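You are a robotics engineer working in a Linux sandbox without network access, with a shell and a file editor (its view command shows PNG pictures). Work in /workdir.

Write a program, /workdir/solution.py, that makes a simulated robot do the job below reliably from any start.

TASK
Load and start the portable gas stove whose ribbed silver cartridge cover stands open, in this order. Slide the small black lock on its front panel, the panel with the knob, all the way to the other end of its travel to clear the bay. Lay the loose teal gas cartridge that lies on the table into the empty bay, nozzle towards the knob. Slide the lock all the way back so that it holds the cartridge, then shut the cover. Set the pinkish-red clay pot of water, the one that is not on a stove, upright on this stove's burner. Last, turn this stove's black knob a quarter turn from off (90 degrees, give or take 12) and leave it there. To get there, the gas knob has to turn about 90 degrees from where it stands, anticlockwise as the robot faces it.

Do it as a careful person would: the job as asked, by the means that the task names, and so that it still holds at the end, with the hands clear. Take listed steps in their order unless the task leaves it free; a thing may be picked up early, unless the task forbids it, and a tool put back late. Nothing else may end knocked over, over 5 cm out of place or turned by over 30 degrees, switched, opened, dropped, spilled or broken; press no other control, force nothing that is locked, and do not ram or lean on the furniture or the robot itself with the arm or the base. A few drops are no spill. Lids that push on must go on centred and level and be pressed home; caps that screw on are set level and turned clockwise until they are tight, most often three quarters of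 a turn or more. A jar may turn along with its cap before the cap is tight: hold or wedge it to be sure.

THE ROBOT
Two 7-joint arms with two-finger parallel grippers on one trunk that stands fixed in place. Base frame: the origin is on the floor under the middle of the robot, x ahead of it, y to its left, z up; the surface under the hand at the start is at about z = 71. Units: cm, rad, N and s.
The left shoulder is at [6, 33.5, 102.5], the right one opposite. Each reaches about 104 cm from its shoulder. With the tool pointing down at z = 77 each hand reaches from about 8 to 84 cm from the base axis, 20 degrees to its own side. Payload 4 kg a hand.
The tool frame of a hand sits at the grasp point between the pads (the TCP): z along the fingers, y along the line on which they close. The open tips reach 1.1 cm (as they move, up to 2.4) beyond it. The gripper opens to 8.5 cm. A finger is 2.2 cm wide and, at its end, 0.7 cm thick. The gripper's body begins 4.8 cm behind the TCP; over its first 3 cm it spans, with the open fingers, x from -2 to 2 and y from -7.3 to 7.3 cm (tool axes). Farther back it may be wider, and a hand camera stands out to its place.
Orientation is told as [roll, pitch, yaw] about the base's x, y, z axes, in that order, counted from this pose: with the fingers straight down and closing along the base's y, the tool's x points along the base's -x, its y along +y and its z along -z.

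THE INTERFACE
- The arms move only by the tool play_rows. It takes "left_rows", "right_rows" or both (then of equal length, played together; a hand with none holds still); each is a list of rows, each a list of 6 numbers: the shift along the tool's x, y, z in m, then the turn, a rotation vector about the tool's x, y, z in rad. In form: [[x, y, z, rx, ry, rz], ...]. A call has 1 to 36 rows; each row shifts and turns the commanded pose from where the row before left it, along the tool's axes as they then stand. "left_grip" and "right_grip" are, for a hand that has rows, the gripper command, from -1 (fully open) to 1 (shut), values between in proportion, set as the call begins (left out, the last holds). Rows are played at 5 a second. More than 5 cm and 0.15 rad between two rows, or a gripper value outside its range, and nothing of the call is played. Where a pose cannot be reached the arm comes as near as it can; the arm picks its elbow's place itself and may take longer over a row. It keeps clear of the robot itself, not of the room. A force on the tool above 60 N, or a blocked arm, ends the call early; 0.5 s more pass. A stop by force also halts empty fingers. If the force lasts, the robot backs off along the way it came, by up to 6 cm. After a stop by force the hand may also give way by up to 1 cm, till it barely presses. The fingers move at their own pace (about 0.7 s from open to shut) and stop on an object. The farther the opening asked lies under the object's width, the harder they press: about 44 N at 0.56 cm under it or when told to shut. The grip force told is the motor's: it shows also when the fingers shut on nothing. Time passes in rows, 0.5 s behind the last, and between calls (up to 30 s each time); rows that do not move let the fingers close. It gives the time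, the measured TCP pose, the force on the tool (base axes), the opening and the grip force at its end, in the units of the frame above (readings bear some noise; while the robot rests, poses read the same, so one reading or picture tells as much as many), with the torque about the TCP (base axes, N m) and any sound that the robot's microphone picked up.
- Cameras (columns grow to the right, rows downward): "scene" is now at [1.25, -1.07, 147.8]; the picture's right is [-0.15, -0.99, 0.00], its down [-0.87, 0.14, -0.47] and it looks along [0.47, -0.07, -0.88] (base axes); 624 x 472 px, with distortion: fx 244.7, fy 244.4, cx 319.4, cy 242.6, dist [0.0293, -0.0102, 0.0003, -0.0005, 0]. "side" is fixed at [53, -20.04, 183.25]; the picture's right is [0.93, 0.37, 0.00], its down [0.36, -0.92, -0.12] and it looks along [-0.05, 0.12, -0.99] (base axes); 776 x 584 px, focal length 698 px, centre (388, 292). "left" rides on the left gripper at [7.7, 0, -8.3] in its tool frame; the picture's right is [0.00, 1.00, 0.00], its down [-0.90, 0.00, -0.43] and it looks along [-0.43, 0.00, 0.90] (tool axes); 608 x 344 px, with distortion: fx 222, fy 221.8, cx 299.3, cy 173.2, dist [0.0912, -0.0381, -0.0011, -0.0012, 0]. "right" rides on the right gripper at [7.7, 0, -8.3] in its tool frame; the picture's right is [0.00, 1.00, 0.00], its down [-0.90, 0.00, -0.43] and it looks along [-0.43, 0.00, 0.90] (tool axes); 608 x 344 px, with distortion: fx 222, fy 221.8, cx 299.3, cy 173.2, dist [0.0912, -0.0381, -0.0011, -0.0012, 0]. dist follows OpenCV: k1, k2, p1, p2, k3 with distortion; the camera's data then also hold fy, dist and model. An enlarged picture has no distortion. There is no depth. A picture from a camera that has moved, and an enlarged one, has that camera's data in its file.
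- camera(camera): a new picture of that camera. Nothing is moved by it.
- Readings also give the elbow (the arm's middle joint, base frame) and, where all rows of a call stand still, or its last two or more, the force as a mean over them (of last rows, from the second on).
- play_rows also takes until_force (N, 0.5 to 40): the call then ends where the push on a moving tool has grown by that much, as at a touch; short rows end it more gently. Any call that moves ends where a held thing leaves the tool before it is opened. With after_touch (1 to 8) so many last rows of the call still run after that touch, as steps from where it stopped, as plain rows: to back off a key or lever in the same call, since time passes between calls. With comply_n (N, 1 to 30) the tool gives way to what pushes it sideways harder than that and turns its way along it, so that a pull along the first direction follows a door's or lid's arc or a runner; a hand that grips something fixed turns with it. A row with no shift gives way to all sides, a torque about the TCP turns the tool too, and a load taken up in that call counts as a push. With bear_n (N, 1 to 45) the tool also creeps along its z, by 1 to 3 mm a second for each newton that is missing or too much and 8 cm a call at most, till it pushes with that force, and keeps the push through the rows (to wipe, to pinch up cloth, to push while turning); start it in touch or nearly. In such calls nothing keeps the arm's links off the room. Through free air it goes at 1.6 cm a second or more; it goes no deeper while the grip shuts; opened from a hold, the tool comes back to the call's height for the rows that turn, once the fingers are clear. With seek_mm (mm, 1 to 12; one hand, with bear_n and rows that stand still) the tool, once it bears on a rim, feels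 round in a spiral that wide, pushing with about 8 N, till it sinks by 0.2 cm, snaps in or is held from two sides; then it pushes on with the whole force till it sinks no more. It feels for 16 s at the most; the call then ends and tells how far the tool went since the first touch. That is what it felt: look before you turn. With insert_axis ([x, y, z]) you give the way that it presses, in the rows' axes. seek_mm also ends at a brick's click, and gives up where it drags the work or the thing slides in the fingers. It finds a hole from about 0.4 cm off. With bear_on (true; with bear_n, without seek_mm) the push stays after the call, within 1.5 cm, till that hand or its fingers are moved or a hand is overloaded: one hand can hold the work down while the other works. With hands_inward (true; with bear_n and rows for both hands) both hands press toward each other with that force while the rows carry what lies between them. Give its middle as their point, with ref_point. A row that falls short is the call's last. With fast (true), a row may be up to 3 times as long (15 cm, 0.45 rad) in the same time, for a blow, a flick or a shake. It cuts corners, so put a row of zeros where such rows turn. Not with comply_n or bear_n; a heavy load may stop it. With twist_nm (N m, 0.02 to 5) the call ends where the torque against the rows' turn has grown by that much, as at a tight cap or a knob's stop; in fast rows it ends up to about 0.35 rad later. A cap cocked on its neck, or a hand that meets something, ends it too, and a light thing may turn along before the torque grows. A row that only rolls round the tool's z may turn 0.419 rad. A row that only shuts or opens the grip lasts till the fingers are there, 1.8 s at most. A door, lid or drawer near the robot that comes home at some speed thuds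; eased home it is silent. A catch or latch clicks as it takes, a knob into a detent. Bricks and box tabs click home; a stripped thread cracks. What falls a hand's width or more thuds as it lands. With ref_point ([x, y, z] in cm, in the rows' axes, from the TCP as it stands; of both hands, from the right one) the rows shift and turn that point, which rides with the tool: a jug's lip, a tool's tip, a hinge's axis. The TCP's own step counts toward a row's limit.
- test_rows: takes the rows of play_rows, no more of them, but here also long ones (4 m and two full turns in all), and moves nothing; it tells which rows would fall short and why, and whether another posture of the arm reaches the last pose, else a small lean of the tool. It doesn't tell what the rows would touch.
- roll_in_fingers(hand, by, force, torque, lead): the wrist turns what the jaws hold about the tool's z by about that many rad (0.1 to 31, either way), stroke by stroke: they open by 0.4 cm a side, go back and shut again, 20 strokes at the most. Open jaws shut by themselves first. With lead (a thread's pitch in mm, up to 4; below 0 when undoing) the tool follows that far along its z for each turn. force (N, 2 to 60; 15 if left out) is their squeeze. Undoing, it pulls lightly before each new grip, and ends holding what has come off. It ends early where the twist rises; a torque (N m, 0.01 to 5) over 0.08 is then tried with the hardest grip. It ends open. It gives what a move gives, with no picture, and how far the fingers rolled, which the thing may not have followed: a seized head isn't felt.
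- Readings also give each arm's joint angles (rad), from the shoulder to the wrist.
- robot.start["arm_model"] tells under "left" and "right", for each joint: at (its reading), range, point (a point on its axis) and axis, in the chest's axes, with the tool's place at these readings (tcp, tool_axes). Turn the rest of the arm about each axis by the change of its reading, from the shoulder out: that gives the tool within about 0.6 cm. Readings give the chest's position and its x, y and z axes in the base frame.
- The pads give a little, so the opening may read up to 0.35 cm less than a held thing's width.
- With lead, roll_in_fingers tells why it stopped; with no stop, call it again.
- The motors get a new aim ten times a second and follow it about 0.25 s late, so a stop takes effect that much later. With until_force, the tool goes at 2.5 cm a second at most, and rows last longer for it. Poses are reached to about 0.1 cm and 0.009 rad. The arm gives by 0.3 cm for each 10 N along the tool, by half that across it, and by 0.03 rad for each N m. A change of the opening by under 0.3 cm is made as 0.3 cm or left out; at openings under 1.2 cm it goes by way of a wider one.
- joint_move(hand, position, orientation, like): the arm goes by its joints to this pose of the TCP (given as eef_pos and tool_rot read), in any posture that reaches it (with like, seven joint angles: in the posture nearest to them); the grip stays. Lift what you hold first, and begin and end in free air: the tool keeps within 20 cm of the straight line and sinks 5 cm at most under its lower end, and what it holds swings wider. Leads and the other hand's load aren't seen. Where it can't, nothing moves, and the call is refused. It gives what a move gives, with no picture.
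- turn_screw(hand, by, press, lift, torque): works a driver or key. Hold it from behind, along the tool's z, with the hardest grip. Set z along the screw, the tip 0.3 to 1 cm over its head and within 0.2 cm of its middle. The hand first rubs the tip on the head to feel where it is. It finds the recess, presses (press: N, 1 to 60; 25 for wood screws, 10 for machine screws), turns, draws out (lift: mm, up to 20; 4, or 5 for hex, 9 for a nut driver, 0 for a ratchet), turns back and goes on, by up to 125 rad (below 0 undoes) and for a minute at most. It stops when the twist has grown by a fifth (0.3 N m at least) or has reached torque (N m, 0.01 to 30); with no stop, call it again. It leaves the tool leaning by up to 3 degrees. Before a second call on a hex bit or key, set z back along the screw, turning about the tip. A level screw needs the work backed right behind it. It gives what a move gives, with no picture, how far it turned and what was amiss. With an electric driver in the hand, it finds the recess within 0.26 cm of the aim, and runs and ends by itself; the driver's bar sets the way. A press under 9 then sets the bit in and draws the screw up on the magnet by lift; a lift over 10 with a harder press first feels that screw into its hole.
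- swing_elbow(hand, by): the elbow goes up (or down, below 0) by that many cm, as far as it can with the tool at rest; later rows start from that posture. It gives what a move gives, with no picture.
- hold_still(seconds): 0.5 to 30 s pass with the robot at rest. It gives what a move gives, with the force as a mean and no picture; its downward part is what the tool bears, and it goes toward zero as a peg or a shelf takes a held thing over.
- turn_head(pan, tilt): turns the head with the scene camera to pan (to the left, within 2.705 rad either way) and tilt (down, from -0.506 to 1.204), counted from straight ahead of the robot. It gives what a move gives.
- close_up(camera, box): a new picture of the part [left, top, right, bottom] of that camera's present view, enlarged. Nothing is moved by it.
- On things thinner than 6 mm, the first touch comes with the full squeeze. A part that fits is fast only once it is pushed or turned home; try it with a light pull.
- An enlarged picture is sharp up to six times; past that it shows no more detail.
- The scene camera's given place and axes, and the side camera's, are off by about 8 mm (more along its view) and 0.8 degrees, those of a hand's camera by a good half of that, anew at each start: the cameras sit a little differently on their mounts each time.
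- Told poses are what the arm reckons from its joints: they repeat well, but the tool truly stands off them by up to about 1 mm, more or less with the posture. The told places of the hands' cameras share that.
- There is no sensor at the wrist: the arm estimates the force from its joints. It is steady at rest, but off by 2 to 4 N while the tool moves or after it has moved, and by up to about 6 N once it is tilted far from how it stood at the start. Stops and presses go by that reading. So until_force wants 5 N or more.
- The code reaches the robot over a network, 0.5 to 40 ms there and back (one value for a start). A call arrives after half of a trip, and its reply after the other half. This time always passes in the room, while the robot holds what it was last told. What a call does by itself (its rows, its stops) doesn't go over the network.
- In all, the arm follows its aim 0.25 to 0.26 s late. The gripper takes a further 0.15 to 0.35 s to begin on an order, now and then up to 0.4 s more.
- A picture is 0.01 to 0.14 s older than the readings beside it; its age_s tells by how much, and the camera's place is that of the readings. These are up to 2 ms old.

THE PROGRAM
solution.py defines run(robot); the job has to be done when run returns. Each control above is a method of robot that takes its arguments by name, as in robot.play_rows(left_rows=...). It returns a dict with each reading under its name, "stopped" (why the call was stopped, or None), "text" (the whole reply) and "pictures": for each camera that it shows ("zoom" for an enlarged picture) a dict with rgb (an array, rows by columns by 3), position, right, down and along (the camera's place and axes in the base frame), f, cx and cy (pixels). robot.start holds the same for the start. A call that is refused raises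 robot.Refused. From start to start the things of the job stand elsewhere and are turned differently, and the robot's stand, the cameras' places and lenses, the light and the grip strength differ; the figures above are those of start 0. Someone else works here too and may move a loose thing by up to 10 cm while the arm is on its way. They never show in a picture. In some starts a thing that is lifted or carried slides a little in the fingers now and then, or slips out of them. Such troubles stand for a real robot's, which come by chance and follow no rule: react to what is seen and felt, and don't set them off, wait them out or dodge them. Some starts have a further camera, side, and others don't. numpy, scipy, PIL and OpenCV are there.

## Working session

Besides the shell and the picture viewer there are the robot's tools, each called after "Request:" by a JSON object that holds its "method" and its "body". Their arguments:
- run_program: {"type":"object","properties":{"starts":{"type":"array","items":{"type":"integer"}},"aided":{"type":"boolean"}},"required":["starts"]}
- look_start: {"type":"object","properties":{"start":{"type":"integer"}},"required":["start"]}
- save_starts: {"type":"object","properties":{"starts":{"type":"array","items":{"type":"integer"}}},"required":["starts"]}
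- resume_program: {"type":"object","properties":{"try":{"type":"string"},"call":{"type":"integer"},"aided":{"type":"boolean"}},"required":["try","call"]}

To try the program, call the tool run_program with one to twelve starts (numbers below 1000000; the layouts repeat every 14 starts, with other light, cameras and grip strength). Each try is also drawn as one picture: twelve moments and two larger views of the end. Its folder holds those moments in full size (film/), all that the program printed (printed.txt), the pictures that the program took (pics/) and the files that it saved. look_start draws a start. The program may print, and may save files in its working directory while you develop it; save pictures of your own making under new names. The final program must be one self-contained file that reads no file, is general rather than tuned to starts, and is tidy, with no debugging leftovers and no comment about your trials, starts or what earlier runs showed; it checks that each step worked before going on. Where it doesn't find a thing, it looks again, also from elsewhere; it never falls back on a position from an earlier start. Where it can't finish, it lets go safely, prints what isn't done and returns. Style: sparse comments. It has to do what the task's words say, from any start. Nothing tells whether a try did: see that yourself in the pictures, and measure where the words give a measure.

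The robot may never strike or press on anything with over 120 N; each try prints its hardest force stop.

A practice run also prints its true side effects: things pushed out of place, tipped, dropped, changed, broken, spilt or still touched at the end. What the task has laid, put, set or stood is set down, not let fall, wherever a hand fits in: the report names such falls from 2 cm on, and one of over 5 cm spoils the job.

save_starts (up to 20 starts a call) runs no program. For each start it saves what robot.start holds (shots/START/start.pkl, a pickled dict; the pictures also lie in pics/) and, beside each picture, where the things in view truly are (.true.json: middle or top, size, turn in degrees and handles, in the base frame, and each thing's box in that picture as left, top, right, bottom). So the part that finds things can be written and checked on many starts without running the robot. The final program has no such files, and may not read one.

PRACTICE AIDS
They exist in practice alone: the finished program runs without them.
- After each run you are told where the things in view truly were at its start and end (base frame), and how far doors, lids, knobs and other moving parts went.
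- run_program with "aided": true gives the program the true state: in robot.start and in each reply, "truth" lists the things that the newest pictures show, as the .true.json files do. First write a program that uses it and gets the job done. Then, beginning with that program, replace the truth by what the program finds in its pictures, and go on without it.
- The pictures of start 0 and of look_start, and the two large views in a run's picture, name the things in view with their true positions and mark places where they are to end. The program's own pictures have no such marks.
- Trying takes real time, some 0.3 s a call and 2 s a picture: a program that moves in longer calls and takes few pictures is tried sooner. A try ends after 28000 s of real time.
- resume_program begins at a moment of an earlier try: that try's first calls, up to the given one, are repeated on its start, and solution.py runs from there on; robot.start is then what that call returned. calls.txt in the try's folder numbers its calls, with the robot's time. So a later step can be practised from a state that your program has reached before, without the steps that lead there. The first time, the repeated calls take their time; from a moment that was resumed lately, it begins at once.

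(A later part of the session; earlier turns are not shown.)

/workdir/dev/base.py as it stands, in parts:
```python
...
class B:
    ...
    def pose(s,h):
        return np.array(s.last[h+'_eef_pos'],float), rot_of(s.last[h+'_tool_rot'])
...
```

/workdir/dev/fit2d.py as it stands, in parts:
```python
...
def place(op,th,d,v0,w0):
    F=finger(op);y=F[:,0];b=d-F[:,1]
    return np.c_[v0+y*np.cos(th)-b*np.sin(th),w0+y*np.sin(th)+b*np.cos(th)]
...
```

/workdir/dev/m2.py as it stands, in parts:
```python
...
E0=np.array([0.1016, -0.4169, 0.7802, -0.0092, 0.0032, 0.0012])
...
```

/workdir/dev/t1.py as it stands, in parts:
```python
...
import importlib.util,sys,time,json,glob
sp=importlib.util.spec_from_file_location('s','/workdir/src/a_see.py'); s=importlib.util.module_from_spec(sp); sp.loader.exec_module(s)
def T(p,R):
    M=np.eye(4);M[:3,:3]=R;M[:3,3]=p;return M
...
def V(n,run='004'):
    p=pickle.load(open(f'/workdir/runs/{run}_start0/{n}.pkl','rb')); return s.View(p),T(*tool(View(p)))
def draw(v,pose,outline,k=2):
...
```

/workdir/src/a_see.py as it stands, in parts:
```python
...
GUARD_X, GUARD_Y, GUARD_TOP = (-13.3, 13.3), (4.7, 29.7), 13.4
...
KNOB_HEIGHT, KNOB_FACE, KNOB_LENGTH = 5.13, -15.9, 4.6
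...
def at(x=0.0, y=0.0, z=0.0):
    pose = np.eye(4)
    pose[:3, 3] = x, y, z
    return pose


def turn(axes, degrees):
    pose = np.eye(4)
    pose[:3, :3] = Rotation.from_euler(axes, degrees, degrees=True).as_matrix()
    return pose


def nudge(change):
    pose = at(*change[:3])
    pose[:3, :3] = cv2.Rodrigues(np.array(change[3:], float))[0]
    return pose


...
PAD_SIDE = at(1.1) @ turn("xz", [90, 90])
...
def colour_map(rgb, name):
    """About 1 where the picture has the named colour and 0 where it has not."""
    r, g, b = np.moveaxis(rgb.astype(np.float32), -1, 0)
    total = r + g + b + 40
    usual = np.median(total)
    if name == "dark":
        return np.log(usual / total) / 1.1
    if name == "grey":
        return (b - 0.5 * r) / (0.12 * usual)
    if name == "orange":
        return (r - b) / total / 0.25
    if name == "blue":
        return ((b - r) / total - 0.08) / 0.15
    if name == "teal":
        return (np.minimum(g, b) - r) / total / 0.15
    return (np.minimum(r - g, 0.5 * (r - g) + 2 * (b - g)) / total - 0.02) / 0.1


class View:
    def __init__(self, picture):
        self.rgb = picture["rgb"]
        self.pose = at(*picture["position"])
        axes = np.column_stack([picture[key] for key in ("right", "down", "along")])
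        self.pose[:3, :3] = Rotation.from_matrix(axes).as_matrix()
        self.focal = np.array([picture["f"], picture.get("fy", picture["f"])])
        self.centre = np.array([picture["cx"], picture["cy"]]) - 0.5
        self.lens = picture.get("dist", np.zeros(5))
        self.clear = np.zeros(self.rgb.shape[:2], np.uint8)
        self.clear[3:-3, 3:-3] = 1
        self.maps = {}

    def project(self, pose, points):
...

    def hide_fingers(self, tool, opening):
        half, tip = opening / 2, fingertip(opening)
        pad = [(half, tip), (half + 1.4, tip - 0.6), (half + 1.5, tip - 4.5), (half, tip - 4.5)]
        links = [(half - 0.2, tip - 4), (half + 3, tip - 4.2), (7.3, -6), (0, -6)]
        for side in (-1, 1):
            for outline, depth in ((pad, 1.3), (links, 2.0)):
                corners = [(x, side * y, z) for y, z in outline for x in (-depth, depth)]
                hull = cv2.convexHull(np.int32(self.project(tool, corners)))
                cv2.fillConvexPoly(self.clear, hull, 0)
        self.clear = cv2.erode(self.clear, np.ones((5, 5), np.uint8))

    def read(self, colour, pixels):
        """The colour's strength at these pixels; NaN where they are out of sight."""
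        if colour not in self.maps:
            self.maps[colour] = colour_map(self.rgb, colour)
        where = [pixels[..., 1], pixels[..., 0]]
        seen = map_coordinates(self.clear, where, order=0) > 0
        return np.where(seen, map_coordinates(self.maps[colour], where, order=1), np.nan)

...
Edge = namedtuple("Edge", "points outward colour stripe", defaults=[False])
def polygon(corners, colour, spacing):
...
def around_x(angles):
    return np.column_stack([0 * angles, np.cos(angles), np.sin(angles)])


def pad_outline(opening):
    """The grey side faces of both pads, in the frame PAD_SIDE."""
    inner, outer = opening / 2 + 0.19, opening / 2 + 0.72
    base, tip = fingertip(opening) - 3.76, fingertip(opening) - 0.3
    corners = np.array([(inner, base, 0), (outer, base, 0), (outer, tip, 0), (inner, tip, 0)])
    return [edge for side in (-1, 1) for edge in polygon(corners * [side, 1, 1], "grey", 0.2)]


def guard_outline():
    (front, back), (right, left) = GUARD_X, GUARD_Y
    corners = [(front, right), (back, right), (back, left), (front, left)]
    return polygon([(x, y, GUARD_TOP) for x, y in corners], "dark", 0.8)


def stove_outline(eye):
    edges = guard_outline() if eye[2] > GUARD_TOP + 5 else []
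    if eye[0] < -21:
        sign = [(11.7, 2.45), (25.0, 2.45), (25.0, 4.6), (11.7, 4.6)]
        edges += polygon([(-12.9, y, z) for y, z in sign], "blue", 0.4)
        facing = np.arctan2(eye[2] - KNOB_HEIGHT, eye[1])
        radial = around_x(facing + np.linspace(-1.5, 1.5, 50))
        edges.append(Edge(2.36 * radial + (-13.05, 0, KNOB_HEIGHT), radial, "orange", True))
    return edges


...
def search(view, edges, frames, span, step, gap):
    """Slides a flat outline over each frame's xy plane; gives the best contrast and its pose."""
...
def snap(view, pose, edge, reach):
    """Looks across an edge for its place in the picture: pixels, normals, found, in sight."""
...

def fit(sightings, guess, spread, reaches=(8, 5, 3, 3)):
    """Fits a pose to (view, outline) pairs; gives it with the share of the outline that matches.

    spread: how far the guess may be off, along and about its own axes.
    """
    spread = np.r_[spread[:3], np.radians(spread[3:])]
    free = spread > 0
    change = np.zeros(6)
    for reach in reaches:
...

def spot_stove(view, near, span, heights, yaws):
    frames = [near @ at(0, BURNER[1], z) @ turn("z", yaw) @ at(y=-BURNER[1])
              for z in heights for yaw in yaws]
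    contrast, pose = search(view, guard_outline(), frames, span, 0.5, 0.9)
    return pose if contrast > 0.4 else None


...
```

View /tmp/a.png

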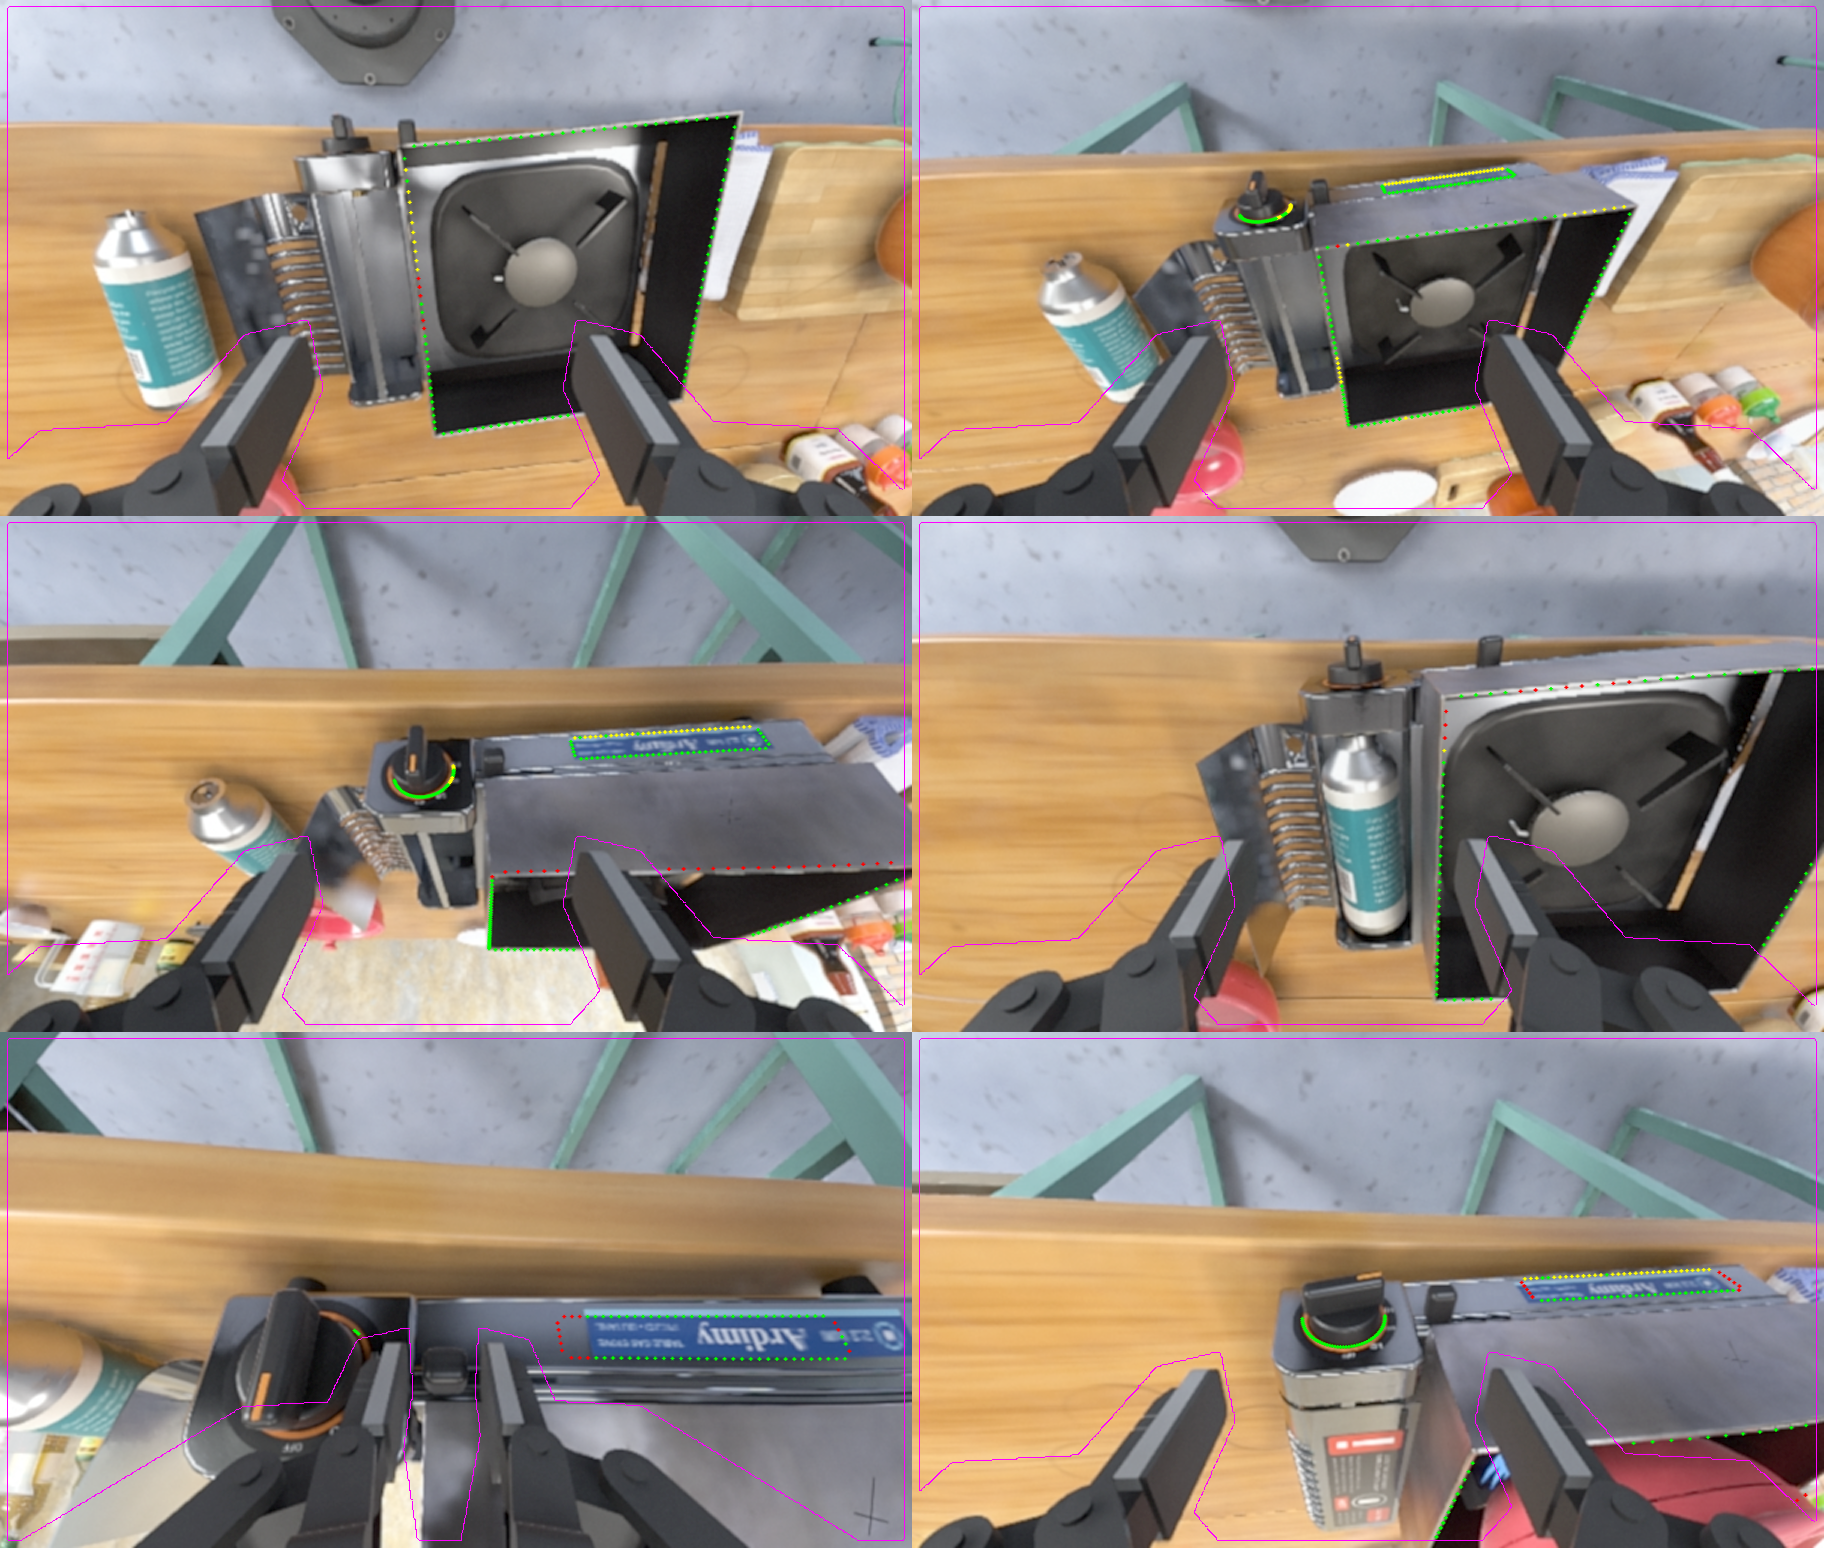

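```bash
cd /workdir; python - <<'E'
import re
p='src/a_see.py'; t=open(p).read()
t=t.replace('return np.log(usual / total) / 1.1','return 1.5 - total / (0.5 * usual)')
t=t.replace('''        return (r - b) / total / 0.25''','''        return (r - b) / (0.2 * usual)''')
t=t.replace('''        return ((b - r) / total - 0.08) / 0.15''','''        return ((b - r) / total - 0.08) / 0.15''')
t=t.replace('sign = [(11.7, 2.45), (25.0, 2.45), (25.0, 4.6), (11.7, 4.6)]','sign = [(11.7, 2.85), (25.0, 2.85), (25.0, 4.6), (11.7, 4.6)]')
open(p,'w').write(t)
E
python - <<'E'
exec(open('dev/t1.py').read())
ST=T(O,S)
# per-edge offsets in cm along the edge's outward direction, camera corrected with E0
for n,r,op in [(f'v{i}','004',8.52) for i in range(16)]+[('loaded','006',8.52),('lock5','005',2.7),('k2','009',8.52),('k3','010',8.52),('k0','010',5.8)]:
    v,tl=V(n,r); v.pose=v.pose@s.nudge(E0); v.hide_fingers(tl,op)
    o=[]
    eye=(np.linalg.inv(ST)@v.pose)[:3,3]
    for e in s.stove_outline(eye):
        q,nr,f,seen=s.snap(v,ST,e,5); p=v.project(ST,e.points); g=((v.project(ST,e.points+.1*e.outward)-p)*nr).sum(1)*10
        d=((q-p)*nr).sum(1)
        if e.stripe: o+=['%5.2f'%np.median((d/g)[k][f[k]]) if f[k].sum()>2 else '  -  ' for k in (slice(0,12),slice(19,31),slice(38,50))]
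        else: o.append('%5.2f(%4.1f)'%(np.median((d/g)[f]),np.median(d[f])) if f.sum()>2 else '     -     ')
    print('%-6s'%n,eye.round(0),' '.join(o))
E
```

```text
v0     [-14. -17.  40.] -0.40(-2.5) -0.35(-1.5)  0.00( 0.0) -0.06(-0.5)
v1     [-14.   5.  38.] -0.15(-1.2) -0.46(-2.5) -0.06(-0.5) -0.10(-1.0)
v2     [-6. -0. 34.] -0.23(-2.2) -0.37(-3.2) -0.12(-1.0)  0.04( 0.5)
v3     [-12.   1.  28.] -0.22(-3.2)      -           -      -0.04(-0.6)
v4     [-28.   6.  34.] -0.23(-1.7) -0.45(-1.2)  0.00( 0.0) -0.10(-0.7)  0.98( 2.7)  0.08( 0.4)  0.24( 0.7)  0.04( 0.2)  0.00  0.03 -0.05
v5     [-33.   4.  20.] -0.21(-1.5) -0.54(-0.5) -0.14(-0.4) -0.26(-1.0)  0.00( 0.0)  0.00( 0.0) -0.03(-0.2)  0.04( 0.4)  0.00  0.00 -0.03
v6     [-35.   3.  11.]  0.05( 0.5)  0.00( 0.0)  0.03( 0.2)  0.10( 1.0)  0.01  0.00 -0.03
v7     [-22.  18.  32.] -0.39(-2.7) -0.45(-1.7) -0.05(-0.5) -0.12(-1.2)  0.76( 2.0)  0.09( 0.7)  0.56( 1.5) -0.08(-0.5)  0.05  0.21 -0.12
v8     [-10.  19.  36.] -0.28(-2.0) -0.37(-2.7)      -      -0.09(-1.0)
v9     [ 5.  6. 36.] -0.19(-1.7) -0.19(-2.5) -0.17(-1.7) -0.16(-1.4)
v10    [12. -2. 32.] -0.24(-2.2) -0.15(-2.0) -0.18(-1.2) -0.23(-1.5)
v11    [ 11. -15.  32.] -0.31(-1.7) -0.21(-2.1) -0.23(-0.6) -0.31(-1.5)
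v12    [ -2. -18.  32.] -0.38(-2.0) -0.16(-0.9) -0.21(-0.5)  0.00( 0.0)
v13    [  4. -30.  20.] -0.90(-1.2) -0.24(-0.7) -1.42(-0.7)      -     
v14    [-12. -29.  20.] -0.95(-1.4) -0.42(-0.5) -0.50(-0.2)  0.00( 0.0)
v15    [-17. -12.  34.] -0.35(-2.0) -0.44(-1.5) -0.09(-0.2) -0.11(-0.7)
loaded [-18.   1.  31.] -0.28(-2.5) -0.41(-2.0)  0.04( 0.2) -0.02(-0.2)
lock5  [-27.   6.   8.]  0.05( 0.7)      -       0.00( 0.0)  0.11( 1.7)  0.03   -     -  
k2     [-27.  -0.  19.] -0.29(-3.2)      -           -      -0.26(-1.7) -0.04(-0.2) -0.04(-0.2)  0.03( 0.2)  0.04( 0.4)  0.04  0.00 -0.04
k3     [-27.   0.  17.] -0.03(-0.2)      -      -0.03(-0.2)  0.02( 0.2)  0.05 -0.02 -0.06
k0     [-26.  -2.  14.]  0.00( 0.0) -0.05(-0.2) -0.03(-0.2)  0.06( 0.5)  0.04 -0.05 -0.04
```

```bash
cd /workdir; python - <<'E'
p='src/a_see.py'; t=open(p).read()
a=t.index('def fit(sightings'); b=t.index('def spot_stove')
t=t[:a]+'''def fit(sightings, place, spread, reaches=(8, 5, 3, 3)):
    """Adjusts the numbers that place(numbers, view) turns into a pose till the outlines match.

    sightings are (view, outline) pairs; spread tells how far from zero each number may lie.
    Gives the numbers and the share of the outlines in sight that matches.
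    """
    scaled = np.zeros(len(spread))
    for reach in reaches:
        matches, in_sight = [], 0
        for view, outline in sightings:
            pose = place(scaled * spread, view)
            snaps = [(edge.points, *snap(view, pose, edge, reach))
                     for edge in outline((inv(pose) @ view.pose)[:3, 3])]
            points, pixels, across, found, seen = map(np.concatenate, zip(*snaps))
            matches.append((view, points[found], pixels[found], across[found]))
            in_sight += seen.sum()

        def misses(scaled):
            return np.concatenate([
                ((view.project(place(scaled * spread, view), points) - pixels) * across).sum(1)
                for view, points, pixels, across in matches])

        scaled = least_squares(lambda x: np.r_[misses(x), x], scaled,
                               loss="cauchy", f_scale=reach / 4).x
    return scaled * spread, np.sum(np.abs(misses(scaled)) < 1.5) / max(in_sight, 20)


def fit_pose(sightings, guess, spread, **options):
    change, support = fit(sightings, lambda change, view: guess @ nudge(change), spread, **options)
    return guess @ nudge(change), support


def mount_by_pads(views, openings):
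    """The hand camera's correction, in the tool frame, that lays the pads on their pictures."""
    tool = views[0].tool
    planes = [tool @ PAD_SIDE @ at(z=depth) for depth in np.arange(-1.8, 1.9, 0.1)]
    _, guess = search(views[0], pad_outline(openings[0]), planes, 2.2, 0.05, 0.13)
    sightings = [(view, lambda eye, opening=opening: pad_outline(opening))
                 for view, opening in zip(views, openings)]
    pads, support = fit_pose(sightings, guess, [1, 1, 1, 0.1, 0.1, 0.1], reaches=(4, 3, 2))
    return PAD_SIDE @ inv(pads) @ tool, support


def fit_stove_and_mount(views, guess):
    """The pads leave the camera's turn about them open; views of the level stove settle it."""
    def twist(change):
        return at(1.1) @ nudge([0, 0, 0, *change[4:]]) @ at(-1.1)

    def stove(change):
        return guess @ at(*change[:3]) @ turn("z", change[3])

    change, support = fit([(view, stove_outline) for view in views],
                          lambda change, view: view.tool @ inv(view.tool @ twist(change)) @ stove(change),
                          [1, 1, 1, 2, 0.2, 0.2, 0.2])
    return stove(change), twist(change), support


'''+t[b:]
t=t.replace('cv2.Rodrigues(np.array(change[3:], float))[0]','cv2.Rodrigues(np.radians(change[3:]))[0]')
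t=t.replace('''    def __init__(self, picture):
        self.rgb = picture["rgb"]
''','''    def __init__(self, picture, tool=None):
        self.rgb, self.tool = picture["rgb"], tool
''')
t=t.replace('''    def hide_fingers(self, tool, opening):
''','''    def correct(self, mount):
        self.pose = self.tool @ mount @ inv(self.tool) @ self.pose

    def hide_fingers(self, opening):
''').replace('self.project(tool, corners)','self.project(self.tool, corners)')
t=t.replace('''    edges = guard_outline() if eye[2] > GUARD_TOP + 5 else []
    if eye[0] < -21:
        sign = [(11.7, 2.85), (25.0, 2.85), (25.0, 4.6), (11.7, 4.6)]
        edges += polygon([(-12.9, y, z) for y, z in sign], "blue", 0.4)
        facing = np.arctan2(eye[2] - KNOB_HEIGHT, eye[1])
        radial = around_x(facing + np.linspace(-1.5, 1.5, 50))
        edges.append(Edge(2.36 * radial + (-13.05, 0, KNOB_HEIGHT), radial, "orange", True))
    return edges
''','''    """From above, the wind guard's rim; from the front, the blue sign and the knob's ring."""
    if eye[0] > -24:
        return guard_outline()
    sign = [(11.65, 2.85), (25.0, 2.85), (25.0, 4.6), (11.65, 4.6)]
    radial = around_x(np.arctan2(eye[2] - KNOB_HEIGHT, eye[1]) + np.linspace(-1.5, 1.5, 50))
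    ring = Edge(2.36 * radial + (-13.05, 0.04, KNOB_HEIGHT), radial, "orange", True)
    return polygon([(-12.9, y, z) for y, z in sign], "blue", 0.4) + [ring]
''')
open(p,'w').write(t)
p='dev/t1.py'; t=open(p).read()
t=t.replace("return s.View(p),T(*tool(View(p)))","return s.View(p,T(*tool(View(p))))\nE0d=np.r_[E0[:3],np.degrees(E0[3:])]")
open(p,'w').write(t)
E
python - <<'E'
exec(open('dev/t1.py').read())
ST=T(O,S)
A=[];B=[]
for n,r in [(f'v{i}','004') for i in (0,1,2,3,7,8,9,10,12,15)]+[('loaded','006'),('shut','006')]:
    v=V(n,r); v.pose=v.pose@s.nudge(E0d); v.hide_fingers(8.52)
    for k,e in enumerate(s.guard_outline()):
        q,nr,f,seen=s.snap(v,ST,e,5); p=v.project(ST,e.points)
        g=((v.project(ST,e.points+.1*e.outward)-p)*nr).sum(1)*10; h=((v.project(ST,e.points+[0,0,.1])-p)*nr).sum(1)*10
        d=((q-p)*nr).sum(1); a=np.zeros((len(d),6)); a[:,k]=g; a[:,4]=h; a[:,5]=1
        A.append(a[f]);B.append(d[f])
A=np.vstack(A);B=np.concatenate(B)
for m in (5,6):
    r=least_squares(lambda x:A[:,:m]@x-B,np.zeros(m),loss='cauchy',f_scale=.7); print(r.x,np.median(abs(r.fun)))
E
```

```text
[-0.267 -0.313 -0.026 -0.067 -0.035] 0.4164162140294486
[-0.15  -0.117  0.093  0.025 -0.004 -1.036] 0.40500733792171817
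```

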